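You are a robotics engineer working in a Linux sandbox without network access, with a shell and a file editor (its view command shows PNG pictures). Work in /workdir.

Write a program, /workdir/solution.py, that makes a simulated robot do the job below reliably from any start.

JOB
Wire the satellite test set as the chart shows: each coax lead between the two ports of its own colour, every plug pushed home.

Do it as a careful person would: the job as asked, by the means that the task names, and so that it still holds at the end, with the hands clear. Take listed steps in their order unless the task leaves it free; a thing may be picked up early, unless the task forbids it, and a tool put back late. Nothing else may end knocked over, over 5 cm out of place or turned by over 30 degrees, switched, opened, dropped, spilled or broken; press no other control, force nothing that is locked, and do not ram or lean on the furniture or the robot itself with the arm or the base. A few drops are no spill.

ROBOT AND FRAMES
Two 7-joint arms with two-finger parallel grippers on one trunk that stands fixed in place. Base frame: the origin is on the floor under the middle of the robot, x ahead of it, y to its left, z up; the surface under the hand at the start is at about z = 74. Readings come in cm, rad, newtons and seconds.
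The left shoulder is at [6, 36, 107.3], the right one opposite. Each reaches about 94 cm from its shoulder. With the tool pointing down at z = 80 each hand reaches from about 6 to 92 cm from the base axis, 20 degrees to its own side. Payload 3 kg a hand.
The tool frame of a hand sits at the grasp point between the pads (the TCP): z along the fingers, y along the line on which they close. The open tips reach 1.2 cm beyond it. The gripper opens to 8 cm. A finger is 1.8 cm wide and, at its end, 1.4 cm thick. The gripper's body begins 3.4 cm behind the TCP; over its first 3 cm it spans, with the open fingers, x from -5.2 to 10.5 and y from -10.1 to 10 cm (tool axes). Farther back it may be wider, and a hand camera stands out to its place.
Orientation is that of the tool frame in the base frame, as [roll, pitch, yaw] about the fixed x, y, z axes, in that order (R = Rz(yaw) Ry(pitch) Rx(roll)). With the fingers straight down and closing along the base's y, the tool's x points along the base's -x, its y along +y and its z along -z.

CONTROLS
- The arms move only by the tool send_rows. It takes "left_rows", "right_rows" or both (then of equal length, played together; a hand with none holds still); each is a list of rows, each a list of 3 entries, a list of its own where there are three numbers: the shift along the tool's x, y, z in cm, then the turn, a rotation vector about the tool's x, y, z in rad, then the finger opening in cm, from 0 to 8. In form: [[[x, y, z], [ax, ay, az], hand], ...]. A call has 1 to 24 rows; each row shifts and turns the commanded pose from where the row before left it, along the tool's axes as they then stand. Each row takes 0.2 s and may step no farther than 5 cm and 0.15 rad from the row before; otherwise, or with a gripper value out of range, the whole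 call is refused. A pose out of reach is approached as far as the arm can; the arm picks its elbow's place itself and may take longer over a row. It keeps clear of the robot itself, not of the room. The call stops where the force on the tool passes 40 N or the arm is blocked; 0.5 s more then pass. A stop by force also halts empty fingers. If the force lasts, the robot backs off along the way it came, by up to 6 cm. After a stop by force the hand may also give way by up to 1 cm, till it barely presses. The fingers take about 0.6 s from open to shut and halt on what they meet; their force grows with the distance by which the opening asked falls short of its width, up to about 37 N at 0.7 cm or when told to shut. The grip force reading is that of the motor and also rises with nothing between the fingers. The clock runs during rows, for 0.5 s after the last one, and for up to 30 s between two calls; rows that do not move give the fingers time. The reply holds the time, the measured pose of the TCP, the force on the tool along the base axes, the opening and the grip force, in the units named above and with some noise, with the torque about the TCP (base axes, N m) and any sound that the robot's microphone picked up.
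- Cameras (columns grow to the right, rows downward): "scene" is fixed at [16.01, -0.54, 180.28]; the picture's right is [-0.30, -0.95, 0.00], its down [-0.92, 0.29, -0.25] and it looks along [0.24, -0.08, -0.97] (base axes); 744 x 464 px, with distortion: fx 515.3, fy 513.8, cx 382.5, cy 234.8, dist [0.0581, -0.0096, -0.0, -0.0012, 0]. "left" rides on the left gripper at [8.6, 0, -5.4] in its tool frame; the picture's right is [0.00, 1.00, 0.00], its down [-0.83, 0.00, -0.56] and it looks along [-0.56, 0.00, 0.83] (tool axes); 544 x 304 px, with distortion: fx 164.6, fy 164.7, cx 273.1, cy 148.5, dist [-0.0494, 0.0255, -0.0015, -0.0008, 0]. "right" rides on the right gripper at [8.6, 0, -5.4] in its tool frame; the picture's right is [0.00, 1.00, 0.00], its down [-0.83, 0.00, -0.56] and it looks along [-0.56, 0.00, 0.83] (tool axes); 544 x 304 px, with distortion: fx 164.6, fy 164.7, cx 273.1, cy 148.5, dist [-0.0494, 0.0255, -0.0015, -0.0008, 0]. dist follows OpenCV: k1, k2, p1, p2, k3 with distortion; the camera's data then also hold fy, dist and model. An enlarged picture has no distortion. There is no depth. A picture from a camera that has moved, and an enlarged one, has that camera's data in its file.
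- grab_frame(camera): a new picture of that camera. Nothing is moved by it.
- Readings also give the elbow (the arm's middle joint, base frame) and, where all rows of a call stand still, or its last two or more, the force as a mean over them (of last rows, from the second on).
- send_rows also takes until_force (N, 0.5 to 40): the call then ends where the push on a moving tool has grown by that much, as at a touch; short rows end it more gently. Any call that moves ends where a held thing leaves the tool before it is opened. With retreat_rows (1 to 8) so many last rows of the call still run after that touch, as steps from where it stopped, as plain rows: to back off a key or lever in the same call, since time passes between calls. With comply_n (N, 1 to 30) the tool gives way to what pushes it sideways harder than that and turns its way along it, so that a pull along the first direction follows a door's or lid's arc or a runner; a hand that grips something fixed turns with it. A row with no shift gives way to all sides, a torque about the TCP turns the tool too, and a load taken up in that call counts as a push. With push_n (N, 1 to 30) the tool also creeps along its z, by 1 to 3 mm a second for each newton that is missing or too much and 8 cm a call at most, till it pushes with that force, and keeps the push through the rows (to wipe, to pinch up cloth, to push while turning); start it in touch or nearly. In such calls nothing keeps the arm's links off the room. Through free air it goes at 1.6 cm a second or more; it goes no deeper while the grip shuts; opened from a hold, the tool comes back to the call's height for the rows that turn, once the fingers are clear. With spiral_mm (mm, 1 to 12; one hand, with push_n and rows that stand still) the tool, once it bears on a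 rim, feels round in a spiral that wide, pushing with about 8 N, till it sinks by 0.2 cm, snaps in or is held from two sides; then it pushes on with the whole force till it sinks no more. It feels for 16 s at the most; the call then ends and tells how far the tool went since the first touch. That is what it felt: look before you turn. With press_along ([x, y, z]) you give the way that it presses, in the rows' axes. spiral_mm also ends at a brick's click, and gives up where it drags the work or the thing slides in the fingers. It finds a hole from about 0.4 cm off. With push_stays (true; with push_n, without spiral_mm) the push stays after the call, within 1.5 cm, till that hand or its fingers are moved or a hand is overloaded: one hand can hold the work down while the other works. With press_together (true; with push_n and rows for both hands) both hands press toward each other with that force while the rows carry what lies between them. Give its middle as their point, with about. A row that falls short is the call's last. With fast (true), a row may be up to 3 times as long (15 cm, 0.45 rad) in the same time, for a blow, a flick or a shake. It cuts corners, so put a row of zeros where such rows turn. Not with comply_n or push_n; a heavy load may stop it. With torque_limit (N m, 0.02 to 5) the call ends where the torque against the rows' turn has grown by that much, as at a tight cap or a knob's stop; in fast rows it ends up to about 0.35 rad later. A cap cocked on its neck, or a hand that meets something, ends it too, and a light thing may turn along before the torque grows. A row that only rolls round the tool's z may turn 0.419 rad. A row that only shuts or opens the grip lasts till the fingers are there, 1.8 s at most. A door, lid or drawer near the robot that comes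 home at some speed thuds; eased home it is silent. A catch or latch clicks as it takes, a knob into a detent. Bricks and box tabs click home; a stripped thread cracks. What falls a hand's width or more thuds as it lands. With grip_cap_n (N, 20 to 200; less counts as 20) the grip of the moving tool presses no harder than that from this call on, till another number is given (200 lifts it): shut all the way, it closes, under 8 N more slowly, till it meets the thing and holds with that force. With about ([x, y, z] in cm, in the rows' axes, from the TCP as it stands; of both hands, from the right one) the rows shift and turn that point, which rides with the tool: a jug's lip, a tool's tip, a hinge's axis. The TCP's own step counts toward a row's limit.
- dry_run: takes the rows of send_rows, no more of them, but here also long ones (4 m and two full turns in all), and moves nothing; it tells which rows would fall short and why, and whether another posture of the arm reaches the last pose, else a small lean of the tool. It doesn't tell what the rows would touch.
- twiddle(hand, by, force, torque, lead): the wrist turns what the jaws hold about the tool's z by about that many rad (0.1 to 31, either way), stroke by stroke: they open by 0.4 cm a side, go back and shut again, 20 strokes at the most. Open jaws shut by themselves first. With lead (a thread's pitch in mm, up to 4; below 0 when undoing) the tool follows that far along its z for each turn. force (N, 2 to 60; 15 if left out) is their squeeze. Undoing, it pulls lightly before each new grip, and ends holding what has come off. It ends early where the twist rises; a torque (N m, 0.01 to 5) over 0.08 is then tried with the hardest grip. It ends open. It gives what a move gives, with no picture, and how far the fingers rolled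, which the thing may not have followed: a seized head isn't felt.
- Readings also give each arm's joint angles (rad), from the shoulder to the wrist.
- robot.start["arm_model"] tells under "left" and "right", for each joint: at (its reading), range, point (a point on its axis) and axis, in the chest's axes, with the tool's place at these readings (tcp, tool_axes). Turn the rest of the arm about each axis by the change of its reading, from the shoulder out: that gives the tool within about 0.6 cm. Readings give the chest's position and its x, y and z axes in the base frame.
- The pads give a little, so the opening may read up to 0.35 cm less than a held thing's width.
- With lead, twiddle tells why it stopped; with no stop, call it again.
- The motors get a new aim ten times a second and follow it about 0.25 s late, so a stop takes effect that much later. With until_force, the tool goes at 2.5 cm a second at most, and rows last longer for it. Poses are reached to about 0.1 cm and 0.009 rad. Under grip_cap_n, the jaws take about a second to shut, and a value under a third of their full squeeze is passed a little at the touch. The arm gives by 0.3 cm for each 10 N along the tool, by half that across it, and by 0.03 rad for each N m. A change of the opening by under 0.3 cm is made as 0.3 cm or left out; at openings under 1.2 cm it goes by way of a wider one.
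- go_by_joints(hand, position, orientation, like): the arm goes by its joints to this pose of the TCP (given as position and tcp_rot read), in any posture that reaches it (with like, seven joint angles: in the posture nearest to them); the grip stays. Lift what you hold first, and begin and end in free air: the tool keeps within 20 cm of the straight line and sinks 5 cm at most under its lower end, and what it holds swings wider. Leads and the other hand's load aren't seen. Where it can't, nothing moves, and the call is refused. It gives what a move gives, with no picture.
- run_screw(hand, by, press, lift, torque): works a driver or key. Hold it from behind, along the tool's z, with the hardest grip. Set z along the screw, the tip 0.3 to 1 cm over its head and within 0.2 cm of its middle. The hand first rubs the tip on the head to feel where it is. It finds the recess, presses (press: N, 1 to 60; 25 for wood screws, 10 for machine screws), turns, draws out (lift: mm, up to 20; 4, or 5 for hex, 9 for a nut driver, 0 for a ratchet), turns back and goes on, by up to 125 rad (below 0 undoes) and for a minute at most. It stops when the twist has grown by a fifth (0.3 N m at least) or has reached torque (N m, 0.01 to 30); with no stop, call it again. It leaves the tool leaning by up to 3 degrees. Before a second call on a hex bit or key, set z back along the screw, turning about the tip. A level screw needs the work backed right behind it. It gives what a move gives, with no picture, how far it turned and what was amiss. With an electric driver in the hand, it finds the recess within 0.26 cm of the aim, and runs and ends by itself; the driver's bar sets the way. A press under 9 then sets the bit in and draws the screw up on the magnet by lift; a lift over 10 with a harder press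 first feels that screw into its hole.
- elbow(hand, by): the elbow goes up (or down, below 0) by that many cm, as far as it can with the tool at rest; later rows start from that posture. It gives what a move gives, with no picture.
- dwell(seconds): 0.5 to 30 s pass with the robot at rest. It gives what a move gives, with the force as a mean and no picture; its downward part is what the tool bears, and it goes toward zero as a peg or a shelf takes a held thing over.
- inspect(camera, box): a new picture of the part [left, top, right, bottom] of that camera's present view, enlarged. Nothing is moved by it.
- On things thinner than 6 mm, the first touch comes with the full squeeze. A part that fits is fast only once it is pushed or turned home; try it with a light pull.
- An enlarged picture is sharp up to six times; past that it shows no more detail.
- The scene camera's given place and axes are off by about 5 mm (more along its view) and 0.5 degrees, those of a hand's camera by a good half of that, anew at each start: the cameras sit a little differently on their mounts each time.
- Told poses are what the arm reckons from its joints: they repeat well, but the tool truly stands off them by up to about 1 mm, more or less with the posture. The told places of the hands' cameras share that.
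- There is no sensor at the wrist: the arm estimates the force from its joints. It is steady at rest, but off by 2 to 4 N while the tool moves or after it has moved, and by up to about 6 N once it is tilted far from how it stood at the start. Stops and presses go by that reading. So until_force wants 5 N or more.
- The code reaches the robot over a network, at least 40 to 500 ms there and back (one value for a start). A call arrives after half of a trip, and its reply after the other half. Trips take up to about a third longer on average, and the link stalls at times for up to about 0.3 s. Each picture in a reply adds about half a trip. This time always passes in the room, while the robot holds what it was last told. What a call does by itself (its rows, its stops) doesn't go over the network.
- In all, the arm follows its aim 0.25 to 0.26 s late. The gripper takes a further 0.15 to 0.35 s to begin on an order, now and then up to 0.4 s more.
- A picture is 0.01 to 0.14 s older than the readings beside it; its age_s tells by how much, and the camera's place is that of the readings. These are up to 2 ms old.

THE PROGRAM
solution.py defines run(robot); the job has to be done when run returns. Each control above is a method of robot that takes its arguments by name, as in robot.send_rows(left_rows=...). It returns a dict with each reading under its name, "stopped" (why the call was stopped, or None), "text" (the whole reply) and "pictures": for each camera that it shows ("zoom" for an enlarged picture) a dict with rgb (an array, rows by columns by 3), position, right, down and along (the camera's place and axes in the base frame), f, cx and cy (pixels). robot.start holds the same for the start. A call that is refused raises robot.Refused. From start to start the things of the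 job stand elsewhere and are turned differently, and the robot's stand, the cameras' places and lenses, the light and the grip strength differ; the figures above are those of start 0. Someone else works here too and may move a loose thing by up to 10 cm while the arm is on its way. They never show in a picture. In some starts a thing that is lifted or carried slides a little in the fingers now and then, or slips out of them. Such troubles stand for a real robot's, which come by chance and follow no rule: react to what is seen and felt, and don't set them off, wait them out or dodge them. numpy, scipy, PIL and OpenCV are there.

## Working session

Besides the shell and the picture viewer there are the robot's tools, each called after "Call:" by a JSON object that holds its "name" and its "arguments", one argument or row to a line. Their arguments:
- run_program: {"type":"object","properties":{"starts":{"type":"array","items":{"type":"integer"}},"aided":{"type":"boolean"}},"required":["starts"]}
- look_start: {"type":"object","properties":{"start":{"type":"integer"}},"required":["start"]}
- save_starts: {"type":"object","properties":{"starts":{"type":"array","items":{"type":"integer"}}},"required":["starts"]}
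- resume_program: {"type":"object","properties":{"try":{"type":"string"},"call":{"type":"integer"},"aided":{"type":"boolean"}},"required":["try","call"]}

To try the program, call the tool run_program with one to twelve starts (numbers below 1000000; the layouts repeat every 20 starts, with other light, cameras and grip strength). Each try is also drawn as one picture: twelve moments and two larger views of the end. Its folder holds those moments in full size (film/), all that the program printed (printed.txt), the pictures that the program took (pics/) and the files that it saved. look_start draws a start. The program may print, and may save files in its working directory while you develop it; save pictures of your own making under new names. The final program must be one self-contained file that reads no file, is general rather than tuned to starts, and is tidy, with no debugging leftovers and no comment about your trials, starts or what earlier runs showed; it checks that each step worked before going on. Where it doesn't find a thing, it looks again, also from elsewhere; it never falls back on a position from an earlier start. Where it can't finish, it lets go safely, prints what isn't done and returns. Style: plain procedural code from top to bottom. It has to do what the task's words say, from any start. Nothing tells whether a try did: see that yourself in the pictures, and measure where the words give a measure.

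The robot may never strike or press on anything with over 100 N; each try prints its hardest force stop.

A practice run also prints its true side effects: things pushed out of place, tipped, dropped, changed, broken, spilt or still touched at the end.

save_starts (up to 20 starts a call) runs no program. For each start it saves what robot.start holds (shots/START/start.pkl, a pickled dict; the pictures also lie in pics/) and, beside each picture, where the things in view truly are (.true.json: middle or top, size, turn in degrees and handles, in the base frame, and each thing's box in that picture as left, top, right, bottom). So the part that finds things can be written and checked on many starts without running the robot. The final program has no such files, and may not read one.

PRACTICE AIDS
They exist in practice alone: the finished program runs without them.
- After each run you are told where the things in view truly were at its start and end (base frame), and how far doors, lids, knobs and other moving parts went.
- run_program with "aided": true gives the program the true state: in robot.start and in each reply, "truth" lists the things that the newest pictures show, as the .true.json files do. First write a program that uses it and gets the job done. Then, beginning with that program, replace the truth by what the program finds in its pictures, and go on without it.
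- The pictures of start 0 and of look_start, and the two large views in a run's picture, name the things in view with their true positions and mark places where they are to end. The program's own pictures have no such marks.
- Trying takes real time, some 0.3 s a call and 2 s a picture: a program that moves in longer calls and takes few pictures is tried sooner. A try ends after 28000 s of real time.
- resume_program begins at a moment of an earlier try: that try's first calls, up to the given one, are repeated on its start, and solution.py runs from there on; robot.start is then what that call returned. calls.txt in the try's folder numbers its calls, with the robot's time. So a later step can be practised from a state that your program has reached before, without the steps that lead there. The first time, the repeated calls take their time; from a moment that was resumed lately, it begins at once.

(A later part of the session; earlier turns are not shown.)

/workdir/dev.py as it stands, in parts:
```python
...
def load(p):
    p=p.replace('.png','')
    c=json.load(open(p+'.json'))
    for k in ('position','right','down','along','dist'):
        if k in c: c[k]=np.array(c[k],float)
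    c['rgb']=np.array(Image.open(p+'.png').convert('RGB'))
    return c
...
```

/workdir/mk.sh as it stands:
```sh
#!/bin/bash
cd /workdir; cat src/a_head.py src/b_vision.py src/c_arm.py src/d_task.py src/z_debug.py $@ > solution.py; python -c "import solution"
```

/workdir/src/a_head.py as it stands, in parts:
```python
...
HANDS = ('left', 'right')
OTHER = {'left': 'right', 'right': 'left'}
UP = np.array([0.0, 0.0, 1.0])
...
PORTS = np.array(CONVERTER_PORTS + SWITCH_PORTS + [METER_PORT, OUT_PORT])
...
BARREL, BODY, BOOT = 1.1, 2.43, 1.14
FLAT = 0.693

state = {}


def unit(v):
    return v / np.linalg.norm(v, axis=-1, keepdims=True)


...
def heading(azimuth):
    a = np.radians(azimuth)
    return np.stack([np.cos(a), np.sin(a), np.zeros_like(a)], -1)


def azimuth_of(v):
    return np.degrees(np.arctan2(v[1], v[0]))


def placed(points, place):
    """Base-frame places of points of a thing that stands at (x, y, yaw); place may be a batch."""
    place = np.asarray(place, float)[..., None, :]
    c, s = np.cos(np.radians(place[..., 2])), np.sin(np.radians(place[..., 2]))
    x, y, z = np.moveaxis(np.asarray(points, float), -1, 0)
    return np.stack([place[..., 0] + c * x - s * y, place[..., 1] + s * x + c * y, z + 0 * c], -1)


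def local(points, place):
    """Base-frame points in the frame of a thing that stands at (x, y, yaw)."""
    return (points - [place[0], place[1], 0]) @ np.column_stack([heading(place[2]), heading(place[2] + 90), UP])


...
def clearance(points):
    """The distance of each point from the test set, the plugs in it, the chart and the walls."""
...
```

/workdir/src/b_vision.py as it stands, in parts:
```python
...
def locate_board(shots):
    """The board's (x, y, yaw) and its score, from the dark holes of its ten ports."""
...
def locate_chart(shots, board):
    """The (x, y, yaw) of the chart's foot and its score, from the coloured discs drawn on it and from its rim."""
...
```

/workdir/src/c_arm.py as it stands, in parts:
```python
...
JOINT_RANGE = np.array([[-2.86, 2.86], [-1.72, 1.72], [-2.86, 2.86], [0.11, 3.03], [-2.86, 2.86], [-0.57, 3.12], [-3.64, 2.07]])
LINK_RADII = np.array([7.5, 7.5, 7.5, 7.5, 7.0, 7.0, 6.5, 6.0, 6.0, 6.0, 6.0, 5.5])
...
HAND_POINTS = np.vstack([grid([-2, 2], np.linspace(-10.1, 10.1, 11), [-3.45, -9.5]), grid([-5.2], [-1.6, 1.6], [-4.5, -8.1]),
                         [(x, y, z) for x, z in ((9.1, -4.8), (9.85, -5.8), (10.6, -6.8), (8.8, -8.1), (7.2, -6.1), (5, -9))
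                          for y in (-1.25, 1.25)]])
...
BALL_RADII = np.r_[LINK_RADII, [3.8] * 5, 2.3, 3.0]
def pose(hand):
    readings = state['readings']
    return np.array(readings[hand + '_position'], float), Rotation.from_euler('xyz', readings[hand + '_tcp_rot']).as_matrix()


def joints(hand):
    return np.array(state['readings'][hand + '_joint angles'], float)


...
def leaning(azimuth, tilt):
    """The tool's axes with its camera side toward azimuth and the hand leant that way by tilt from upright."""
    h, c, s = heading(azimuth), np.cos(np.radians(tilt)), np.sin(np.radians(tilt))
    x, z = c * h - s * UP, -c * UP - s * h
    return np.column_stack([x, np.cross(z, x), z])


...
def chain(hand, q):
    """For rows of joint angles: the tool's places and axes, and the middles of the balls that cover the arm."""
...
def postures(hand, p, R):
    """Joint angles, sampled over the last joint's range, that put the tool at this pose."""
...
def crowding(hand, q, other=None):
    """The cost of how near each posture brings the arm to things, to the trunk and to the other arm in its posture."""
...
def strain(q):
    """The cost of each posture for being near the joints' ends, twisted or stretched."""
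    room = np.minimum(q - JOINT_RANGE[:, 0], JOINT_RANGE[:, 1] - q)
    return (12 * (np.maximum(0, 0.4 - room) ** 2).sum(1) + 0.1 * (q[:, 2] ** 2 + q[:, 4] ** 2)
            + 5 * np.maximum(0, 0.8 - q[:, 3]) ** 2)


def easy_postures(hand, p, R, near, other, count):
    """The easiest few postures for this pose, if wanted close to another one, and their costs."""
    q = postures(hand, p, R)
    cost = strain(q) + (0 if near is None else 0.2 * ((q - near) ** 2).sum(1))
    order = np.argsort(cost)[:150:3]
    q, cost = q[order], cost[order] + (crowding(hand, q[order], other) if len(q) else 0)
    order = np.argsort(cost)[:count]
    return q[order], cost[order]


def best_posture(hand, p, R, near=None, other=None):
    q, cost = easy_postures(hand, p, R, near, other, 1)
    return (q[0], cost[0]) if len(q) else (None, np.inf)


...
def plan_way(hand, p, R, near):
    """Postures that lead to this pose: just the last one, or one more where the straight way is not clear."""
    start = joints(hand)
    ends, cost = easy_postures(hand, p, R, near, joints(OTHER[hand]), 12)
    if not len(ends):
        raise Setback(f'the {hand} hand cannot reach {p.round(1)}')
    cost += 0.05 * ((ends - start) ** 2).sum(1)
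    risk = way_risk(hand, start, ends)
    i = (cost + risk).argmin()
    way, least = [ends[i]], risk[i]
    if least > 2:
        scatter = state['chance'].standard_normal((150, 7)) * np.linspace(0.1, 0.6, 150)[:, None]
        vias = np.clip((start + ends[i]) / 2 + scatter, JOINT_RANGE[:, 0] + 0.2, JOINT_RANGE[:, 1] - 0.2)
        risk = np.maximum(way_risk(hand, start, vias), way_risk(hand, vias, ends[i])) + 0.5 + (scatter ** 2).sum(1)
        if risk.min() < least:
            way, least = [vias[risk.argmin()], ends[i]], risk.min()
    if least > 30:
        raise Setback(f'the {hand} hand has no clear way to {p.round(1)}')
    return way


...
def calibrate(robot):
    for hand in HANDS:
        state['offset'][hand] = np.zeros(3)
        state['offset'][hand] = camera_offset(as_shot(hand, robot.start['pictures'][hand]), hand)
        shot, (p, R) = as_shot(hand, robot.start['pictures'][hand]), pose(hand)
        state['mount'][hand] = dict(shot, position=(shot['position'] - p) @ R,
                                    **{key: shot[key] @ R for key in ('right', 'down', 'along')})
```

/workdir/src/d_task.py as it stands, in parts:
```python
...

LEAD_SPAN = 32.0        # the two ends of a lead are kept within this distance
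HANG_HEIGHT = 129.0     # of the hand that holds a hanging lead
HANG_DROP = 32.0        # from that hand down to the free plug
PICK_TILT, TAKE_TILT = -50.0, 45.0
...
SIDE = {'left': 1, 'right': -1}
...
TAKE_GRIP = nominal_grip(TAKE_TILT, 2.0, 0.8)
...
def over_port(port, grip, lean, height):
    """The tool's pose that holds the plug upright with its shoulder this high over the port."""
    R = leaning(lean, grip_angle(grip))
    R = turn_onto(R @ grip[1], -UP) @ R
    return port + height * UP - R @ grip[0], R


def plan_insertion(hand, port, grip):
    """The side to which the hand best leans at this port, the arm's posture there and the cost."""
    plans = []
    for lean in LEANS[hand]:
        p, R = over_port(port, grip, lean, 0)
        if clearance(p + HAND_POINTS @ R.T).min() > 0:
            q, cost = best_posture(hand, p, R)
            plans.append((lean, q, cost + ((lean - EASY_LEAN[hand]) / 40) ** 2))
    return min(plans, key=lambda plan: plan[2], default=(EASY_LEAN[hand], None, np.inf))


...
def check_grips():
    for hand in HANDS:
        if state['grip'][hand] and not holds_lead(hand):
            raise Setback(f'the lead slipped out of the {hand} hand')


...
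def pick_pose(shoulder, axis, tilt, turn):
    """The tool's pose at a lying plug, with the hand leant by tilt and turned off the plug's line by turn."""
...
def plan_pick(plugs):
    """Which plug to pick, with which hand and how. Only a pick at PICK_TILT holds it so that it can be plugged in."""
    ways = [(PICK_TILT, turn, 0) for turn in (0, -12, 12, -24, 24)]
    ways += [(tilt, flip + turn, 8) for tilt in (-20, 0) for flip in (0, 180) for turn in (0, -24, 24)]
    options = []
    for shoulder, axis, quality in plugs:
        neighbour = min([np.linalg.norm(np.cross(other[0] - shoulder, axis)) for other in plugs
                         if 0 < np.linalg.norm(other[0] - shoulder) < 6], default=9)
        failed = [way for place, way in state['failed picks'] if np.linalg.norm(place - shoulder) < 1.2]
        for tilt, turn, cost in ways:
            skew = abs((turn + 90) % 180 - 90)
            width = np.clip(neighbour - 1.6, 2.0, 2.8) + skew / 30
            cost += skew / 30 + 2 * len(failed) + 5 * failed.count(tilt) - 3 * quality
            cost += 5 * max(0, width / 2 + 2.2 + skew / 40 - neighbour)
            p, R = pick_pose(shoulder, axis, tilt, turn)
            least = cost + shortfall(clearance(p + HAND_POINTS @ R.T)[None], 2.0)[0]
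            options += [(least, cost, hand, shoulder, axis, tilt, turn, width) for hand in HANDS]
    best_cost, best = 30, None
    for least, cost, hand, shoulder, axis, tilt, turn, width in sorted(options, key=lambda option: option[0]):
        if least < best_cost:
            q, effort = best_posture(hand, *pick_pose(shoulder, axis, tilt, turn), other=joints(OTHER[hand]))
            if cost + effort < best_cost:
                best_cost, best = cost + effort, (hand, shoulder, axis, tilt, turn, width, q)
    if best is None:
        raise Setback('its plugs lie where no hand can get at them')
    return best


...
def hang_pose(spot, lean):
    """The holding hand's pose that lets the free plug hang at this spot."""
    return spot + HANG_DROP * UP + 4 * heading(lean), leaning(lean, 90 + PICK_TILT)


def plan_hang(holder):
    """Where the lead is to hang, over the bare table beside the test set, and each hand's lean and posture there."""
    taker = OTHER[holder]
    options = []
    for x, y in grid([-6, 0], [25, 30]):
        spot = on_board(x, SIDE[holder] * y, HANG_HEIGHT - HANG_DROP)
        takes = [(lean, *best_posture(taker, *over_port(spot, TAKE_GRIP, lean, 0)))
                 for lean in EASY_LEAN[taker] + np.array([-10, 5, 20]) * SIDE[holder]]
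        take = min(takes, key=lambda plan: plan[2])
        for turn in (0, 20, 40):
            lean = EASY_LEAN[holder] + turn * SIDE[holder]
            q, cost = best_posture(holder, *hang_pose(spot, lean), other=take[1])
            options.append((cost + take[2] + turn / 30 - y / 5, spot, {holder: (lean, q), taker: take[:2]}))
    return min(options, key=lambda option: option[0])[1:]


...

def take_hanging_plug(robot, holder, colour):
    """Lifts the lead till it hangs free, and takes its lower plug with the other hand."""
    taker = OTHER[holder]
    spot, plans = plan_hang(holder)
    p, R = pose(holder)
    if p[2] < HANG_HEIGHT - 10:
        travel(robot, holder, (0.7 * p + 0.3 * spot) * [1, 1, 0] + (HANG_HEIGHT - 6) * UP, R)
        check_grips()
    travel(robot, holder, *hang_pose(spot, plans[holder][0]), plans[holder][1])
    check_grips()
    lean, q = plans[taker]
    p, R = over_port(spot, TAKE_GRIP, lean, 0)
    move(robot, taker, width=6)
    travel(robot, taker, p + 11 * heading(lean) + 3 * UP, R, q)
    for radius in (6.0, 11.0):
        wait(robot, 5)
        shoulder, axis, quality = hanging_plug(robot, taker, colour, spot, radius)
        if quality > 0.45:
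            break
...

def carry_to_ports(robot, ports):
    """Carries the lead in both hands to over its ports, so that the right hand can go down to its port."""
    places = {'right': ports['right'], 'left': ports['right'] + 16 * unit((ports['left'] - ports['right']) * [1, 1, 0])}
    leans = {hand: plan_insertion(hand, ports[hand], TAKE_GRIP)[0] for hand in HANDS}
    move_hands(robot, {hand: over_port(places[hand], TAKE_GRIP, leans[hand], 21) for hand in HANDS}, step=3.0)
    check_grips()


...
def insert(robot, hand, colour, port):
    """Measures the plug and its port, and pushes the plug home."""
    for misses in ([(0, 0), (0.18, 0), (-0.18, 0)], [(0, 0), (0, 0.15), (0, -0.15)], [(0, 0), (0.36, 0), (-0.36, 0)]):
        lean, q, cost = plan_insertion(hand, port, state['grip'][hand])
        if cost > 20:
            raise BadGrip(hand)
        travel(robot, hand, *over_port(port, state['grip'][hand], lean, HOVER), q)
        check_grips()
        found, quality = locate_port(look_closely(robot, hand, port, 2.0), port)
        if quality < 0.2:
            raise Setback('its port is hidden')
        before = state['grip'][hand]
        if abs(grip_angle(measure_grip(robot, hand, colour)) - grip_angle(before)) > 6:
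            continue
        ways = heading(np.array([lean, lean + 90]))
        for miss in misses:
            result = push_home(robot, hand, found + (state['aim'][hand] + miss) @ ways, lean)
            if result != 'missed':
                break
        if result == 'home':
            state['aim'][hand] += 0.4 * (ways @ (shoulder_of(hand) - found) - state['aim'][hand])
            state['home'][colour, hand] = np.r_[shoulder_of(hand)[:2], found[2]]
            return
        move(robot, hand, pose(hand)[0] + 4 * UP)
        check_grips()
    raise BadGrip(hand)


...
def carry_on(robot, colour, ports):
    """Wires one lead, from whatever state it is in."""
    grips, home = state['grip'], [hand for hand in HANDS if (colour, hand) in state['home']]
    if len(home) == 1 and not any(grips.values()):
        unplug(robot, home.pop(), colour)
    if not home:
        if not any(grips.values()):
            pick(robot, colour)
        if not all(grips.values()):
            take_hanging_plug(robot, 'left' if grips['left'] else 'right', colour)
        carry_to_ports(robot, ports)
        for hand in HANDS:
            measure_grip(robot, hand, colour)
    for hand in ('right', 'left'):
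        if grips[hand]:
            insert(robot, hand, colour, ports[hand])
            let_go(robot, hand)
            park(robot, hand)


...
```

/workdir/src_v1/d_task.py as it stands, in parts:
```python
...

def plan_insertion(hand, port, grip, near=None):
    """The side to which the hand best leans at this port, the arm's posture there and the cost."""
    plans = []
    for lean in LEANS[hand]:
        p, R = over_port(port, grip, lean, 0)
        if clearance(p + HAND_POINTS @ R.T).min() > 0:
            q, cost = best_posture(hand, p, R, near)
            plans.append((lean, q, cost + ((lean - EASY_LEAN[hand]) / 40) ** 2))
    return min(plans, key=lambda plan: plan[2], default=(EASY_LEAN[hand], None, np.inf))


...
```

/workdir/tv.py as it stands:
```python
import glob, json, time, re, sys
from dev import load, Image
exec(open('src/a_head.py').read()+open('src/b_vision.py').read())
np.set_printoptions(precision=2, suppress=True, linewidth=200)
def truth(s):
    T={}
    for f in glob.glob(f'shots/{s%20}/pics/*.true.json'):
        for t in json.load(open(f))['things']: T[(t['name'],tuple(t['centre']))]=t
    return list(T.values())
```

```bash
cd /workdir && cat > mock.py <<'E'
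"""kinematic mock: checks planning on all layouts"""
import sys, time, pickle, glob, json
import numpy as np
G={}
exec(''.join(open(f'src/{n}.py').read() for n in ('a_head','b_vision','c_arm','d_task')),G)
globals().update({k:v for k,v in G.items() if not k.startswith('__')})
np.set_printoptions(precision=1, suppress=True, linewidth=200)
def truth(s):
    T={}
    for f in glob.glob(f'shots/{s%20}/pics/*.true.json'):
        for t in json.load(open(f))['things']: T[(t['name'],tuple(t['centre']))]=t
    return list(T.values())
class Refused(Exception): pass
class Robot:
    Refused=Refused
    def __init__(s,st):
        s.q={h:np.array(st[h+'_joint angles']) for h in HANDS}; s.w=dict.fromkeys(HANDS,8.0); s.start=s.read(); s.worst={}; s.tag=''; s.n=0; s.legs=0; s.dist=0
    def read(s):
        r={'stopped':None,'heard':None,'t':0}
        for h in HANDS:
            p,R,_=chain(h,s.q[h]); r[h+'_position']=p[0]; r[h+'_tcp_rot']=Rotation.from_matrix(R[0]).as_euler('xyz'); r[h+'_joint angles']=s.q[h]; r[h+'_gripper_width']=s.w[h] or 1.3
        return r
    def note(s,k,v):
        if v<s.worst.get(k,(99,))[0]:
            f=sys._getframe(); names=[]
            while f: names.append(f.f_code.co_name); f=f.f_back
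            s.worst[k]=(round(float(v),1),str(state.get('lead'))[0]+':'+[n for n in names if n in('pick','take_hanging_plug','carry_to_ports','insert','let_go','park','survey','unplug','regroup')][0][:6])
    def check(s):
        B={h:chain(h,s.q[h]) for h in HANDS}
        s.note('arms',(np.linalg.norm(B['left'][2][0][:,None]-B['right'][2][0],axis=-1)-BALL_RADII[:,None]-BALL_RADII).min())
        if state['board'][0]<100:
          for h in HANDS:
            p,R,b=B[h]; s.note('hand',clearance(p[0]+HAND_POINTS@R[0].T).min()); s.note('link',(np.minimum(clearance(b[0,:12]),b[0,:12,2]-74)-LINK_RADII).min())
            s.note('joint',10*np.minimum(s.q[h]-JOINT_RANGE[:,0],JOINT_RANGE[:,1]-s.q[h]).min())
        if all(state['grip'].values()): s.note('span',34-np.linalg.norm(B['left'][0]-B['right'][0]))
    def go_by_joints(s,hand,position,orientation,like):
        q0=s.q[hand]; q=np.array(like); P=chain(hand,q0+np.linspace(0,1,20)[:,None]*(q-q0))[0]
        d=unit(P[-1]-P[0]+1e-9); t=np.clip((P-P[0])@d,0,np.linalg.norm(P[-1]-P[0]))
        if np.linalg.norm(P-P[0]-t[:,None]*d,axis=1).max()>20 or P[:,2].min()<min(P[0,2],P[-1,2])-5: s.n+=1; raise Refused('no way')
        s.legs+=1; s.dist+=np.abs(q-q0).max(); s.note('big',-np.abs(q-q0).max())
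        for a in np.linspace(0,1,12): s.q[hand]=q0+a*(q-q0); s.check()
        return s.read()
    def dwell(s,seconds): return s.read()
    def send_rows(s,until_force=None,**rows):
        P={h:[x[0] for x in chain(h,s.q[h])[:2]] for h in HANDS}; snap=False
        for i in range(len(list(rows.values())[0])):
            for h in HANDS:
                if h+'_rows' in rows:
                    sh,tu,w=rows[h+'_rows'][i]; p,R=P[h]; p=p+R@sh; R=R@Rotation.from_rotvec(tu).as_matrix(); P[h]=[p,R]; s.w[h]=w
                    if until_force==26: snap=True; continue
                    q=postures(h,p,R)
                    if not len(q): s.note('unreach',0); continue
                    d=np.abs(q-s.q[h]).max(1); s.note('jump',-10*d.min()); s.q[h]=q[(((q-s.q[h])**2).sum(1)+0.05*strain(q)).argmin()]
            s.check()
        r=s.read()
        if snap: r['heard']='snap'
        return r
BOARDS=pickle.load(open('boards.pkl','rb'))
def one(k):
    st=pickle.load(open(f'shots/{k}/start.pkl','rb')); T=truth(k); b,c=BOARDS[k]; rob=Robot(st)
    def survey(robot):
        for hand,y in (('right',-20),('left',22)): G['travel'](robot,hand,np.array([46,y,106.]),leaning(180.,-5))
        state['board'],state['chart']=b,c; P=placed(PORTS,b)
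        return {col:{'left':P[i],'right':P[j]} for col,(i,j) in dict(red=(1,4),black=(3,5),yellow=(0,6),green=(2,7),white=(8,9)).items()}
    def plugs(col):
        out=[]
        for t in T:
            if t['name']==col+' coax plug':
                a=heading(np.float64(t['yaw'])+90.0); p=np.array(t['centre'],float); p[2]=74+FLAT
                lead=[u for u in T if u['name']==col+' coax lead'][0]['centre']
                a=max([heading(np.float64(t['yaw'])+d) for d in (0,90,180,270.)],key=lambda a:a@(p-lead))
                out.append((p+1.235*a,a,0.5))
        return out
    def find(robot,col):
        for h in HANDS: G['park'](robot,h)
        return plugs(col)
    G.update(survey=survey,calibrate=lambda r:0,find_loose_plugs=find,look_closely=lambda *a:None,
      lying_plugs=lambda shot,col,pl,n:[f for f in plugs(col) if np.linalg.norm(f[0]-1.215*f[1]-pl.mean(0))<1],
      hanging_plug=lambda r,h,c,g,rad:(g,-UP,0.7),fit_held_plug=lambda shot,c,s,a,cl:(s,a,0.6),locate_port=lambda sh,g:(g,0.6),
      shoulder_of=lambda h:(pose(h)[0]+pose(h)[1]@state['grip'][h][0]))
    log=[]
    def co(*a):
        try: return CO(*a)
        except Setback as e: log.append(f'{a[1]}: {e}'); raise
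    def pp(pl):
        r=PP(pl)
        if r[3]!=PICK_TILT or r[4]: log.append(f'{state["lead"]} pick {r[0]} {r[3]} {r[4]}')
        return r
    G.update(carry_on=co,plan_pick=pp)
    t=time.process_time(); G['run'](rob)
    print(k,b,len(state['home']),'legs',rob.legs,'ref',rob.n,'dist',round(rob.dist),round(time.process_time()-t),'s',' '.join(f'{k}={v[0]}({v[1]})' for k,v in rob.worst.items()),log[:4],flush=True)
CO,PP=G['carry_on'],G['plan_pick']
for k in (map(int,sys.argv[1:]) if sys.argv[1:] else range(20)): one(k)
E
cat > t13.py <<'E'
exec(open('tv.py').read())
import pickle, os
B={}
for s in range(20):
    T=truth(s)
    if os.path.exists(f'runs/010_start{s}'): sh=[load(f'runs/010_start{s}/pics/{n}') for n in ('002_left','004_right')]
    else: sh=[load(f) for f in glob.glob(f'shots/{s}/pics/*scene.png')]
    b,q=locate_board(sh)
    ch=[t for t in T if 'chart' in t['name']]
    if ch: c=np.r_[np.array(ch[0]['centre'][:2])-9.65*heading(np.float64(ch[0]['yaw']+90))[:2],ch[0]['yaw']+90]
    else: c=locate_chart(sh,b)[0]
    print(s,b,round(q,2),c); B[s]=(b,c)
pickle.dump(B,open('boards.pkl','wb'))
E
python t13.py; cat /tmp/bash_jobs.1000/ed0f6a3599dd/stdout
```

```text
0 [ 52.76 -11.02  -0.33] 0.73 [68.56 -3.91  3.  ]
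1 [51.79  9.75  0.03] 0.41 [74.75 -1.32  2.83]
2 [46.76  9.74 -0.27] 0.56 [65.1   7.81 -6.  ]
3 [57.   -0.56  0.08] 0.56 [ 80.84 -11.69  -7.98]
4 [ 56.64 -10.15   0.29] 0.5 [ 76.13 -19.96 -11.  ]
5 [56.75  4.76 -0.09] 0.4 [77.79 10.84 -5.  ]
6 [ 56.39 -10.34   0.28] 0.72 [ 77.78  -2.   -15.  ]
7 [51.75 -5.19  0.09] 0.56 [70.   -5.39 -6.  ]
8 [52.49  5.64  0.86] 0.6 [ 70.93  -2.06 -11.  ]
9 [46.79  9.77 -0.23] 0.51 [68.74  8.54 -8.  ]
10 [46.7  -0.5   0.01] 0.41 [66.27 -7.69 -9.  ]
11 [47.25  0.47 -0.29] 0.69 [ 68.1   -2.93 -13.  ]
12 [51.75  5.21 -0.21] 0.54 [72.15  5.83  1.  ]
13 [52.95 -8.6   0.02] 0.6 [73.4  -8.88 10.  ]
14 [47.02  0.14 -0.31] 0.59 [ 68.13   5.84 -11.  ]
15 [57.85  6.4   0.63] 0.61 [76.34  5.84 -8.  ]
16 [56.8   1.89  0.7 ] 0.55 [74.86 -5.86 -2.  ]
17 [46.51 -0.23 -0.25] 0.64 [ 70.06 -10.91   3.  ]
18 [56.77  9.99 -0.31] 0.53 [78.94  1.96  8.  ]
19 [49.45  7.76  0.02] 0.26 [71.5  -4.49 -6.  ]
```

```bash
cd /workdir && export OMP_NUM_THREADS=1 OPENBLAS_NUM_THREADS=1 && time python mock.py 0 2 4 18; cat /tmp/bash_jobs.1000/ed0f6a3599dd/stdout
```

```text
0 [ 52.8 -11.   -0.3] 10 legs 50 ref 5 dist 66 10 s big=-2.9(r:insert) arms=4.9(r:carry_) hand=1.0(b:let_go) link=-3.6(y:insert) joint=3.0(g:take_h) jump=-12.8(b:let_go) span=4.7(w:insert) ['black pick left -50.0 24']
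2 [46.8  9.7 -0.3] 10 legs 52 ref 7 dist 73 12 s big=-3.7(w:insert) arms=5.4(r:carry_) hand=1.0(b:let_go) link=-2.7(r:park) joint=0.0(y:carry_) jump=-5.7(y:carry_) span=5.1(b:insert) []
The green lead is not wired: the right hand has no clear way to [ 45.6  -0.1 123. ].
4 [ 56.6 -10.1   0.3] 6 legs 32 ref 2 dist 46 17 s big=-3.4(r:insert) arms=1.8(g:pick) hand=0.9(b:let_go) link=-3.1(y:insert) joint=0.1(g:pick) jump=-6.3(y:let_go) span=3.9(y:insert) ['green: the right hand has no clear way to [ 45.6  -0.1 123. ]', 'green: the right hand has no clear way to [ 45.6  -0.1 123. ]', 'green: the right hand has no clear way to [ 45.6  -0.1 123. ]', 'green: the right hand has no clear way to [ 45.6  -0.1 123. ]']
18 [56.8 10.  -0.3] 10 legs 48 ref 4 dist 61 12 s big=-3.9(w:insert) arms=5.4(r:carry_) hand=1.0(b:let_go) link=-1.4(y:carry_) joint=1.1(w:carry_) jump=-10.2(w:let_go) span=4.5(w:insert) []
real	0m52.379s
user	0m49.212s
sys	0m1.960s
```

```bash
cd /workdir && export OMP_NUM_THREADS=1 OPENBLAS_NUM_THREADS=1 && python - <<'E'
s=open('mock.py').read()
s=s.replace("        for a in np.linspace(0,1,12): s.q[hand]=q0+a*(q-q0); s.check()","        if V: print('   go',s.where(),hand[0],P[-1],q0,'->',q,'strain',strain(q[None]),'crowd',crowding(hand,q,s.q[OTHER[hand]]))\n        for a in np.linspace(0,1,12): s.q[hand]=q0+a*(q-q0); s.check()")
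s=s.replace("""            f=sys._getframe(); names=[]
            while f: names.append(f.f_code.co_name); f=f.f_back
            s.worst[k]=(round(float(v),1),str(state.get('lead'))[0]+':'+[n for n in names if n in('pick','take_hanging_plug','carry_to_ports','insert','let_go','park','survey','unplug','regroup')][0][:6])
""","""            s.worst[k]=(round(float(v),1),s.where())
    def where(s):
            f=sys._getframe(); names=[]
            while f: names.append(f.f_code.co_name); f=f.f_back
            return str(state.get('lead'))[0]+':'+[n for n in names if n in('pick','take_hanging_plug','carry_to_ports','insert','let_go','park','survey','unplug','regroup')][0][:6]
""")
s=s.replace("G={}","import os\nV=os.environ.get('V')\nG={}")
open('mock.py','w').write(s)
E
V=1 python mock.py 4 | cut -c1-170;  cat /tmp/bash_jobs.1000/ed0f6a3599dd/stdout
```

```text
   go N:survey r [ 46. -20. 106.] [ 0.1  0.  -0.   2.2  0.   0.9  0.1] -> [ 0.4 -0.3  0.   2.4  0.   1.1  0.3] strain [0.] crowd [0.]
   go N:survey l [ 46.  22. 106.] [ 0.3 -0.1  0.1  2.2  0.   1.1  0.4] -> [ 0.3 -0.3  0.   2.4  0.   1.1  0.3] strain [0.] crowd [0.]
   go r:park l [ 49.5  16.8 106. ] [ 0.3 -0.3  0.   2.4  0.   1.1  0.3] -> [-0.6 -0.3  0.9  2.3  0.3  1.1  0.2] strain [0.1] crowd [0.]
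   go r:park r [ 49.8 -37.2 106. ] [ 0.4 -0.3  0.   2.4  0.   1.1  0.3] -> [ 0.2 -0.3 -0.2  2.4 -0.1  1.1  0. ] strain [0.] crowd [0.]
   go r:pick l [59.6 20.4 82.5] [-0.6 -0.3  0.9  2.3  0.3  1.1  0.2] -> [ 0.4  0.6 -0.4  2.   1.2  1.2  0.6] strain [0.2] crowd [0.]
   go r:take_h l [ 58.6  20.3 123. ] [ 0.2  0.4 -0.2  2.1  1.   1.2  0.7] -> [ 1.5  0.2 -1.6  1.8  1.   1.7  1.2] strain [0.3] crowd [0.]
   go r:take_h l [ 54.5  23.3 129. ] [ 1.5  0.2 -1.6  1.8  1.   1.7  1.2] -> [ 1.8  0.9 -2.3  2.1  1.3  1.7 -1.5] strain [0.7] crowd [0.]
   go r:take_h r [ 48.9  10.8 102. ] [ 0.2 -0.3 -0.2  2.4 -0.1  1.1  0. ] -> [ 0.6  0.2  0.3  2.3 -0.  -0.2 -0. ] strain [0.] crowd [0.]
   go r:insert r [ 63.8 -12.8  85.7] [-0.7  0.4  1.1  2.4 -0.3 -0.1 -0.2] -> [ 0.6  0.5 -0.1  2.1  2.2  0.3 -2.3] strain [0.5] crowd [0.]
   go r:park r [ 49.8 -37.2 106. ] [ 0.4  0.1  0.1  2.3  1.8  0.2 -2. ] -> [-0.1 -0.3  0.   2.4  0.   1.1 -0. ] strain [0.] crowd [0.]
   go r:insert l [57.4  1.8 88.2] [ 1.9  0.6 -1.5  2.2  1.7  0.9 -1.8] -> [ 0.2  0.6  0.2  2.  -1.6 -0.4  1. ] strain [0.8] crowd [0.]
   go r:park l [ 49.5  16.8 106. ] [ 0.2  0.3  0.1  1.9 -2.2 -0.5  1.6] -> [ 0.1 -0.2  0.3  2.3  0.1  1.1  0.3] strain [0.] crowd [0.]
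   go b:pick l [72.6 18.1 82.5] [ 0.1 -0.2  0.3  2.3  0.1  1.1  0.3] -> [ 0.3  0.8 -0.2  1.7  1.4  1.   0.9] strain [0.2] crowd [0.]
   go b:take_h l [ 67.8  18.7 123. ] [0.  0.6 0.1 1.8 1.2 0.8 1. ] -> [ 0.8  0.1 -0.7  1.7  1.   1.2  1.5] strain [0.2] crowd [0.]
   go b:take_h l [ 54.5  23.3 129. ] [ 0.8  0.1 -0.7  1.7  1.   1.2  1.5] -> [-0.4 -0.5  0.3  2.1  0.8  1.2 -1.3] strain [0.1] crowd [0.]
   go b:take_h r [ 48.9  10.8 102. ] [-0.1 -0.3  0.   2.4  0.   1.1 -0. ] -> [ 0.6  0.2  0.3  2.3 -0.  -0.2 -0. ] strain [0.] crowd [0.]
   go b:insert r [ 63.9 -16.4  85.7] [-0.9  0.4  1.2  2.4 -0.4 -0.1 -0.2] -> [ 0.4  0.5 -0.   2.1  2.2  0.3 -2.4] strain [0.5] crowd [0.]
   go b:park r [ 49.8 -37.2 106. ] [ 0.6  0.1 -0.2  2.3  1.7  0.3 -2. ] -> [-0.1 -0.3  0.   2.4  0.   1.1 -0. ] strain [0.] crowd [0.]
   go b:insert l [64.8  2.  88.2] [-0.1  0.4  0.6  2.   0.9  0.5 -1.6] -> [-0.   0.6  0.6  2.   0.9  0.3 -1.7] strain [0.1] crowd [0.]
   go b:park l [ 49.5  16.8 106. ] [-0.1  0.3  0.5  2.1  0.8  0.5 -1.6] -> [ 0.1 -0.2  0.3  2.3  0.1  1.1  0.3] strain [0.] crowd [0.]
   go y:pick r [ 61.3 -38.8  82.5] [-0.1 -0.3  0.   2.4  0.   1.1 -0. ] -> [-0.8  0.7  0.5  2.   0.6  1.   0.8] strain [0.1] crowd [0.]
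   go y:take_h r [ 58.2 -39.2 123. ] [-0.8  0.5  0.5  2.   0.7  1.1  0.8] -> [ 0.1  0.  -0.5  1.8  0.8  1.8  1.1] strain [0.1] crowd [0.]
   go y:take_h r [ 48. -43. 129.] [ 0.1  0.  -0.5  1.8  0.8  1.8  1.1] -> [ 0.2 -0.7 -0.4  2.3  0.3  1.1 -1.1] strain [0.] crowd [0.]
   go y:take_h l [ 45.8 -29.5 102. ] [ 0.1 -0.2  0.3  2.3  0.1  1.1  0.3] -> [ 0.8  0.5  0.2  1.8 -0.   0.  -0.2] strain [0.] crowd [0.]
   go y:insert r [ 60.5 -25.6  81.2] [ 1.   0.2 -0.8  2.2  1.4  0.6 -1.8] -> [ 0.1  0.4  0.1  2.3  0.9  0.3 -1.6] strain [0.1] crowd [0.]
   go y:insert r [ 64.  -20.2  85.7] [ 0.1  0.4  0.1  2.3  0.9  0.3 -1.6] -> [-0.7  0.7  1.   2.3  0.4 -0.1 -1.4] strain [0.1] crowd [0.]
   go y:park r [ 49.8 -37.2 106. ] [-1.2  0.4  1.4  2.4  0.5  0.2 -1.3] -> [-0.6 -0.3  0.6  2.4  0.2  1.1 -0.2] strain [0.] crowd [0.]
   go y:insert l [52.   2.1 82.7] [-0.5  0.6  1.2  2.2  0.   0.1 -0.8] -> [ 0.3  0.5  0.4  2.2  0.9  0.3 -1.5] strain [0.1] crowd [0.]
   go y:insert l [54.   1.8 88.2] [ 0.3  0.5  0.4  2.2  0.9  0.3 -1.5] -> [ 1.   0.4 -0.4  2.2  1.8  0.6 -2.2] strain [0.4] crowd [0.]
   go y:park l [ 49.5  16.8 106. ] [ 1.9 -0.1 -1.4  2.4  1.3  0.4 -1.9] -> [ 0.1 -0.2  0.3  2.3  0.1  1.1  0.3] strain [0.] crowd [0.]
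   go g:pick r [28.3 -2.7 81.7] [-0.6 -0.3  0.6  2.4  0.2  1.1 -0.2] -> [ 0.1  0.9  0.9  2.  -0.6  1.7  0. ] strain [0.1] crowd [0.]
   go g:pick r [43.3 17.  82.5] [ 0.1  0.9  0.9  2.  -0.6  1.7  0. ] -> [ 0.5  1.7  1.6  1.1 -2.   2.3 -0.5] strain [2.1] crowd [0.]
The green lead is not wired: the right hand has no clear way to [ 45.6  -0.1 123. ].
4 [ 56.6 -10.1   0.3] 6 legs 32 ref 2 dist 46 15 s big=-3.4(r:insert) arms=1.8(g:pick) hand=0.9(b:let_go) link=-3.1(y:insert) joint=0.1(g:pick) jump=-6.3(y:let_go) span=3
```

```bash
cd /workdir && export OMP_NUM_THREADS=1 OPENBLAS_NUM_THREADS=1 && cat > t14.py <<'E'
import sys; sys.argv=['x']
src=open('mock.py').read(); exec(src[:src.index('def one')])
for k in range(20):
  b,c=BOARDS[k]; state.update(board=b,chart=c,home={}); T=truth(k); out=''
  for col in ('red','black','yellow','green','white'):
    hand='left' if col in('red','black','green') else 'right'
    res=[]
    for t in T:
        if t['name']==col+' coax plug':
            p=np.array(t['centre'],float); p[2]=74+FLAT
            lead=[u for u in T if u['name']==col+' coax lead'][0]['centre']
            a=max([heading(np.float64(t['yaw'])+d) for d in (0,90,180,270.)],key=lambda a:a@(p-lead))
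            P,R=pick_pose(p+1.235*a,a,PICK_TILT,0); q=postures(hand,P,R)
            full=(strain(q)+crowding(hand,q)).min() if len(q) else 99
            res.append(f"{best_posture(hand,P,R)[1]:.1f}/{full:.1f}")
            if full>3 and col=='green': i=(strain(q)+crowding(hand,q)).argmin() if len(q) else None; print('    ',P,azimuth_of(a),len(q),q[i] if len(q) else '',strain(q)[i] if len(q) else '')
    out+=f' {col[0]}:'+','.join(res)
  print(k,b,out)
E
python t14.py;  cat /tmp/bash_jobs.1000/ed0f6a3599dd/stdout
```

```text
0 [ 52.8 -11.   -0.3]  r:0.2/0.2,0.4/0.2 b:12.9/12.9,129.9/129.8 y:0.0/0.0,0.0/0.0 g:0.4/0.3,0.4/0.3 w:0.1/0.1,0.1/0.1
1 [51.8  9.7  0. ]  r:0.1/0.1,0.1/0.1 b:0.1/0.1,0.1/0.1 y:0.1/0.1,0.0/0.0 g:0.2/0.2,0.1/0.1 w:0.5/0.5,0.5/0.5
2 [46.8  9.7 -0.3]  r:0.0/0.0,0.0/0.0 b:0.1/0.1,0.1/0.1 y:0.1/0.1,0.1/0.1 g:0.3/0.3,0.1/0.1 w:0.1/0.1,0.1/0.1
3 [57.  -0.6  0.1]  r:0.3/0.3,0.3/0.3 b:0.1/0.1,0.1/0.0 y:1.0/1.0,120.4/120.4 g:0.4/0.4,0.3/0.3 w:0.1/0.1,0.1/0.1
4 [ 56.6 -10.1   0.3]  r:0.2/0.1,0.2/0.1 b:0.4/0.2,0.3/0.2 y:0.4/0.4,49.0/49.0 g:0.4/0.4,0.4/0.4 w:0.0/0.0,0.0/0.0
5 [56.8  4.8 -0.1]  r:0.0/0.0,0.0/0.0 b:0.1/0.1,34.9/34.9 y:0.1/0.1,0.1/0.1 g:0.2/0.2,0.4/0.1 w:0.1/0.1,0.1/0.1
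6 [ 56.4 -10.3   0.3]  r:0.4/0.2,0.2/0.2 b:0.4/0.3,0.2/0.2 y:0.1/0.1,0.1/0.1 g:0.4/0.3,0.5/0.3 w:0.1/0.1,0.1/0.1
7 [51.8 -5.2  0.1]  r:0.4/0.2,0.5/0.2 b:0.1/0.1,0.1/0.1 y:0.1/0.1,0.1/0.1 g:0.1/0.1,0.2/0.1 w:0.4/0.4,0.2/0.2
8 [52.5  5.6  0.9]  r:0.2/0.2,0.2/0.1 b:0.0/0.0,0.0/0.0 y:0.1/0.1,0.1/0.1 g:0.7/0.7,0.4/0.4 w:0.3/0.3,0.1/0.1
9 [46.8  9.8 -0.2]  r:0.0/0.0,0.0/0.0 b:0.0/0.0,0.0/0.0 y:0.4/0.4,0.1/0.1 g:0.2/0.2,0.1/0.1 w:0.1/0.1,0.1/0.1
10 [46.7 -0.5  0. ]  r:0.1/0.1,0.1/0.1 b:0.1/0.1,0.4/0.4 y:0.1/0.1,0.1/0.1 g:209.5/0.7,0.6/0.4 w:0.1/0.1,0.1/0.1
11 [47.3  0.5 -0.3]  r:0.2/0.2,0.5/0.2 b:0.3/0.3,0.3/0.3 y:0.1/0.1,0.1/0.1 g:0.6/0.6,0.3/0.3 w:0.1/0.1,0.1/0.1
12 [51.7  5.2 -0.2]  r:0.1/0.1,0.1/0.1 b:0.0/0.0,0.0/0.0 y:0.1/0.1,0.1/0.1 g:0.1/0.1,0.1/0.1 w:0.2/0.2,0.1/0.1
13 [52.9 -8.6  0. ]  r:0.4/0.4,0.4/0.3 b:0.2/0.2,0.3/0.1 y:0.1/0.1,0.1/0.1 g:0.5/0.5,0.4/0.4 w:0.1/0.1,0.1/0.1
14 [47.   0.1 -0.3]  r:0.2/0.2,0.2/0.1 b:0.1/0.1,0.1/0.1 y:0.1/0.1,0.1/0.1 g:0.1/0.1,0.1/0.1 w:0.1/0.1,0.1/0.1
15 [57.9  6.4  0.6]  r:0.1/0.1,0.1/0.1 b:0.1/0.1,0.0/0.0 y:0.1/0.1,0.1/0.1 g:0.3/0.3,0.3/0.3 w:0.1/0.1,0.1/0.1
16 [56.8  1.9  0.7]  r:0.1/0.1,0.1/0.1 b:0.1/0.1,0.1/0.1 y:0.4/0.4,82.4/82.4 g:0.4/0.4,0.4/0.3 w:0.3/0.3,0.1/0.1
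     [29.1 23.7 75.5] -59.99999999999999 223 [-0.6  0.4  0.6  3.   2.3  0.8 -0.4] 1.8299265220671246
17 [46.5 -0.2 -0.2]  r:0.4/0.4,0.3/0.3 b:0.2/0.2,0.2/0.1 y:0.4/0.4,92.3/92.3 g:22.0/22.0,1.2/1.2 w:0.2/0.2,0.1/0.1
18 [56.8 10.  -0.3]  r:0.0/0.0,0.0/0.0 b:0.0/0.0,0.0/0.0 y:0.1/0.1,0.1/0.1 g:0.1/0.1,0.1/0.1 w:0.1/0.1,0.1/0.1
19 [49.4  7.8  0. ]  r:0.1/0.1,0.1/0.1 b:2.0/2.0,0.2/0.2 y:0.1/0.1,0.1/0.1 g:0.3/0.3,0.2/0.2 w:0.2/0.2,0.1/0.1
```

```bash
cd /workdir && export OMP_NUM_THREADS=1 OPENBLAS_NUM_THREADS=1 && cat > t15.py <<'E'
import sys; sys.argv=['x']
src=open('mock.py').read(); exec(src[:src.index('for k in (map')])
BP=G['best_posture']
def bp(hand,p,R,near=None,other=None):
    r=BP(hand,p,R,near,other)
    if state['lead']=='green' and p[2]<78: print(hand,p,r, other)
    return r
G['best_posture']=bp
one(4)
E
python t15.py | cut -c1-200 | head -20;  cat /tmp/bash_jobs.1000/ed0f6a3599dd/stdout; ps aux | grep t12 | head -3
```

```text
left [43.3 17.  75.5] (array([0.1, 0.4, 0.2, 2.6, 2.1, 0.7, 0.1]), np.float64(0.44433571386640747)) [-0.6 -0.3  0.6  2.4  0.2  1.1 -0.2]
right [43.3 17.  75.5] (array([ 1.2,  1.2, -0.1,  1. , -0.5,  1.6, -0.6]), np.float64(0.02759835898244018)) [ 0.1 -0.2  0.3  2.3  0.1  1.1  0.3]
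left [47.9 18.6 75.5] (array([ 0.5,  0.5, -0.2,  2.5,  2. ,  0.9,  0.3]), np.float64(0.411137196978886)) [-0.6 -0.3  0.6  2.4  0.2  1.1 -0.2]
right [47.9 18.6 75.5] (None, inf) [ 0.1 -0.2  0.3  2.3  0.1  1.1  0.3]
The green lead is not wired: the right hand has no clear way to [ 45.6  -0.1 123. ].
4 [ 56.6 -10.1   0.3] 6 legs 32 ref 2 dist 46 15 s big=-3.4(r:insert) arms=1.8(g:pick) hand=0.9(b:let_go) link=-3.1(y:insert) joint=0.1(g:pick) jump=-6.3(y:let_go) span=3.9(y:insert) ['green: the righ
agent     3324  0.0  0.0   4320  2668 ?        S    12:01   0:00 grep t12
```

```bash
cd /workdir && export OMP_NUM_THREADS=1 OPENBLAS_NUM_THREADS=1 && python - <<'E'
c=open('src/c_arm.py').read()
c=c.replace("""    q = postures(hand, p, R)
    cost = strain(q) + (0 if near is None else 0.2 * ((q - near) ** 2).sum(1))
    order = np.argsort(cost)[:150:3]
    q, cost = q[order], cost[order] + (crowding(hand, q[order], other) if len(q) else 0)
    order = np.argsort(cost)[:count]
    return q[order], cost[order]
""","""    q = postures(hand, p, R)
    q = q[::1 + len(q) // 120]
    if not len(q):
        return q, np.zeros(0)
    cost = strain(q) + crowding(hand, q, other) + (0 if near is None else 0.2 * ((q - near) ** 2).sum(1))
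    order = np.argsort(cost)[:count]
    return q[order], cost[order]
""")
c=c.replace("""+ 0.5 + (scatter ** 2).sum(1)
""","""+ 0.5 + (scatter ** 2).sum(1)
        risk += np.maximum(0, OVER_LEADS - chain(hand, vias)[0][:, 2])
""")
c=c.replace("easy_postures(hand, p, R, near, joints(OTHER[hand]), 12)","easy_postures(hand, p, R, start if near is None else near, joints(OTHER[hand]), 12)")
c=c.replace("    cost += 0.05 * ((ends - start) ** 2).sum(1)\n","")
open('src/c_arm.py','w').write(c)
d=open('src/d_task.py').read()
d=d.replace("LEAD_SPAN = 32.0        # the two ends of a lead are kept within this distance\n","")
d=d.replace("def plan_insertion(hand, port, grip):","def plan_insertion(hand, port, grip, near=None):").replace("q, cost = best_posture(hand, p, R)\n","q, cost = best_posture(hand, p, R, near)\n")
d=d.replace("plan_insertion(hand, port, state['grip'][hand])","plan_insertion(hand, port, state['grip'][hand], joints(hand))")
d=d.replace("""            options += [(least, cost, hand, shoulder, axis, tilt, turn, width) for hand in HANDS]
""","""            for hand in HANDS:
                across = 0.2 * max(0, -SIDE[hand] * local(shoulder, state['board'])[1])
                options.append((least + across, cost + across, hand, shoulder, axis, tilt, turn, width))
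""")
d=d.replace("def plan_hang(holder):","def plan_hang(holder, plans):")
d=d.replace("*over_port(spot, TAKE_GRIP, lean, 0)))\n","*over_port(spot, TAKE_GRIP, lean, 0), plans[taker][1]))\n")
d=d.replace("best_posture(holder, *hang_pose(spot, lean), other=take[1])","best_posture(holder, *hang_pose(spot, lean), plans[holder][1], take[1])")
d=d.replace("def take_hanging_plug(robot, holder, colour):","def take_hanging_plug(robot, holder, colour, plans):").replace("spot, plans = plan_hang(holder)","spot, ways = plan_hang(holder, plans)")
d=d.replace("*hang_pose(spot, plans[holder][0]), plans[holder][1])\n    check_grips()\n    lean, q = plans[taker]","*hang_pose(spot, ways[holder][0]), ways[holder][1])\n    check_grips()\n    lean, q = ways[taker]")
d=d.replace("def carry_to_ports(robot, ports):","def carry_to_ports(robot, ports, plans):").replace("    leans = {hand: plan_insertion(hand, ports[hand], TAKE_GRIP)[0] for hand in HANDS}\n","").replace("TAKE_GRIP, leans[hand], 21)","TAKE_GRIP, plans[hand][0], 21)")
d=d.replace("""    if not home:
        if not any""","""    if not home:
        plans = {hand: plan_insertion(hand, ports[hand], TAKE_GRIP) for hand in HANDS}
        if not any""").replace("else 'right', colour)\n        carry_to_ports(robot, ports)","else 'right', colour, plans)\n        carry_to_ports(robot, ports, plans)")
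open('src/d_task.py','w').write(d)
a=open('src/a_head.py').read()
a=a.replace("FLAT = 0.693\n","FLAT = 0.693\nLEAD_SPAN = 32.0        # the two ends of a lead are kept within this distance\nOVER_LEADS = 100.0      # a height that clears the arches of the wired leads\n")
open('src/a_head.py','w').write(a)
E
./mk.sh; time python mock.py; cat /tmp/bash_jobs.1000/ed0f6a3599dd/stdout
```

```text
0 [ 52.8 -11.   -0.3] 10 legs 50 ref 5 dist 59 15 s big=-2.8(b:take_h) arms=-3.3(g:take_h) hand=1.0(r:let_go) link=-1.4(b:pick) joint=3.0(g:take_h) jump=-12.8(y:let_go) span=5.5(g:carry_) ['black pick left -50.0 24']
1 [51.8  9.7  0. ] 10 legs 45 ref 1 dist 54 11 s big=-2.9(b:take_h) arms=2.0(w:carry_) hand=0.9(r:insert) link=3.9(r:take_h) joint=2.3(w:let_go) jump=-8.1(w:carry_) span=5.5(g:carry_) []
2 [46.8  9.7 -0.3] 10 legs 48 ref 4 dist 56 12 s big=-2.9(b:take_h) arms=2.1(w:carry_) hand=1.0(b:let_go) link=4.0(g:take_h) joint=0.9(w:insert) jump=-11.0(y:carry_) span=5.5(g:carry_) []
3 [57.  -0.6  0.1] 10 legs 46 ref 2 dist 56 13 s big=-3.0(r:take_h) arms=3.9(r:carry_) hand=0.9(r:insert) link=2.1(g:take_h) joint=2.6(g:pick) jump=-11.2(w:carry_) span=5.5(g:carry_) ['yellow pick right -50.0 -12']
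4 [ 56.6 -10.1   0.3] 10 legs 46 ref 1 dist 56 13 s big=-2.8(g:take_h) arms=2.7(r:carry_) hand=0.9(b:let_go) link=-0.0(b:take_h) joint=4.0(g:take_h) jump=-7.9(w:carry_) span=5.5(g:carry_) []
5 [56.8  4.8 -0.1] 10 legs 46 ref 2 dist 52 10 s big=-2.7(b:take_h) arms=3.3(w:carry_) hand=0.9(r:insert) link=3.2(g:pick) joint=3.1(w:take_h) jump=-11.0(b:carry_) span=5.5(g:carry_) []
6 [ 56.4 -10.3   0.3] 10 legs 49 ref 3 dist 59 11 s big=-2.7(r:take_h) arms=2.5(r:carry_) hand=0.9(r:let_go) link=0.0(r:park) joint=3.8(w:take_h) jump=-9.6(b:let_go) span=5.5(g:carry_) []
7 [51.8 -5.2  0.1] 10 legs 48 ref 5 dist 57 10 s big=-2.7(y:take_h) arms=2.7(r:carry_) hand=1.0(r:let_go) link=-2.4(r:pick) joint=1.3(w:pick) jump=-10.4(y:let_go) span=5.5(g:carry_) []
8 [52.5  5.6  0.9] 10 legs 47 ref 4 dist 56 11 s big=-2.8(g:take_h) arms=3.1(w:carry_) hand=1.1(b:let_go) link=-5.1(g:pick) joint=1.0(g:take_h) jump=-9.5(w:let_go) span=5.5(g:carry_) []
9 [46.8  9.8 -0.2] 10 legs 50 ref 5 dist 58 12 s big=-2.8(g:take_h) arms=2.3(w:carry_) hand=1.0(b:let_go) link=3.8(g:take_h) joint=0.7(w:insert) jump=-8.9(y:carry_) span=5.5(g:carry_) []
10 [46.7 -0.5  0. ] 10 legs 53 ref 8 dist 61 12 s big=-3.0(g:take_h) arms=-0.0(y:park) hand=0.9(r:insert) link=1.7(r:park) joint=1.3(g:take_h) jump=-8.7(y:carry_) span=5.5(g:carry_) []
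11 [47.3  0.5 -0.3] 10 legs 51 ref 7 dist 59 12 s big=-3.1(b:take_h) arms=3.1(w:carry_) hand=1.0(r:let_go) link=-1.5(r:pick) joint=1.4(w:park) jump=-11.1(y:carry_) span=5.5(g:carry_) []
12 [51.7  5.2 -0.2] 10 legs 50 ref 6 dist 54 14 s big=-2.7(r:take_h) arms=3.2(w:carry_) hand=1.0(b:let_go) link=2.4(g:pick) joint=2.8(w:let_go) jump=-12.5(w:carry_) span=5.5(g:carry_) []
13 [52.9 -8.6  0. ] 10 legs 49 ref 4 dist 59 15 s big=-2.8(r:take_h) arms=1.5(w:let_go) hand=1.0(r:let_go) link=-2.1(y:let_go) joint=2.4(g:pick) jump=-12.2(y:let_go) span=5.5(g:carry_) []
14 [47.   0.1 -0.3] 10 legs 54 ref 9 dist 57 15 s big=-2.6(b:take_h) arms=3.1(w:carry_) hand=0.8(w:insert) link=0.2(y:let_go) joint=2.9(y:park) jump=-12.3(r:let_go) span=5.5(g:carry_) []
15 [57.9  6.4  0.6] 10 legs 46 ref 2 dist 53 14 s big=-2.8(b:take_h) arms=3.3(w:carry_) hand=1.1(b:let_go) link=0.6(g:take_h) joint=3.0(g:take_h) jump=-10.2(y:carry_) span=5.5(g:carry_) []
16 [56.8  1.9  0.7] 10 legs 48 ref 4 dist 52 11 s big=-2.9(b:take_h) arms=3.9(w:carry_) hand=1.1(b:let_go) link=-1.1(g:pick) joint=2.4(w:take_h) jump=-9.7(y:carry_) span=5.5(g:carry_) []
The green lead is not wired: the left hand has no clear way to [ 37.3  27.1 123. ].
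17 [46.5 -0.2 -0.2] 6 legs 33 ref 4 dist 37 22 s big=-2.9(b:take_h) arms=4.5(y:carry_) hand=1.0(r:let_go) link=-10.0(g:pick) joint=0.0(g:pick) jump=-7.9(y:carry_) span=5.8(b:carry_) ['green: the left hand has no clear way to [ 37.3  27.1 123. ]', 'green: the left hand has no clear way to [ 37.3  27.1 123. ]', 'green: the left hand has no clear way to [ 37.3  27.1 123. ]', 'green: the left hand has no clear way to [ 37.3  27.1 123. ]']
18 [56.8 10.  -0.3] 10 legs 46 ref 2 dist 52 14 s big=-2.9(b:take_h) arms=2.8(w:carry_) hand=1.0(b:let_go) link=2.7(y:let_go) joint=1.5(r:let_go) jump=-13.1(y:carry_) span=5.5(g:carry_) []
19 [49.4  7.8  0. ] 10 legs 54 ref 10 dist 59 15 s big=-3.0(b:take_h) arms=-0.8(r:park) hand=0.9(r:insert) link=3.1(b:pick) joint=2.0(y:let_go) jump=-11.0(w:carry_) span=5.5(g:carry_) []
2520
real	4m23.244s
user	4m18.756s
sys	0m4.317s
```

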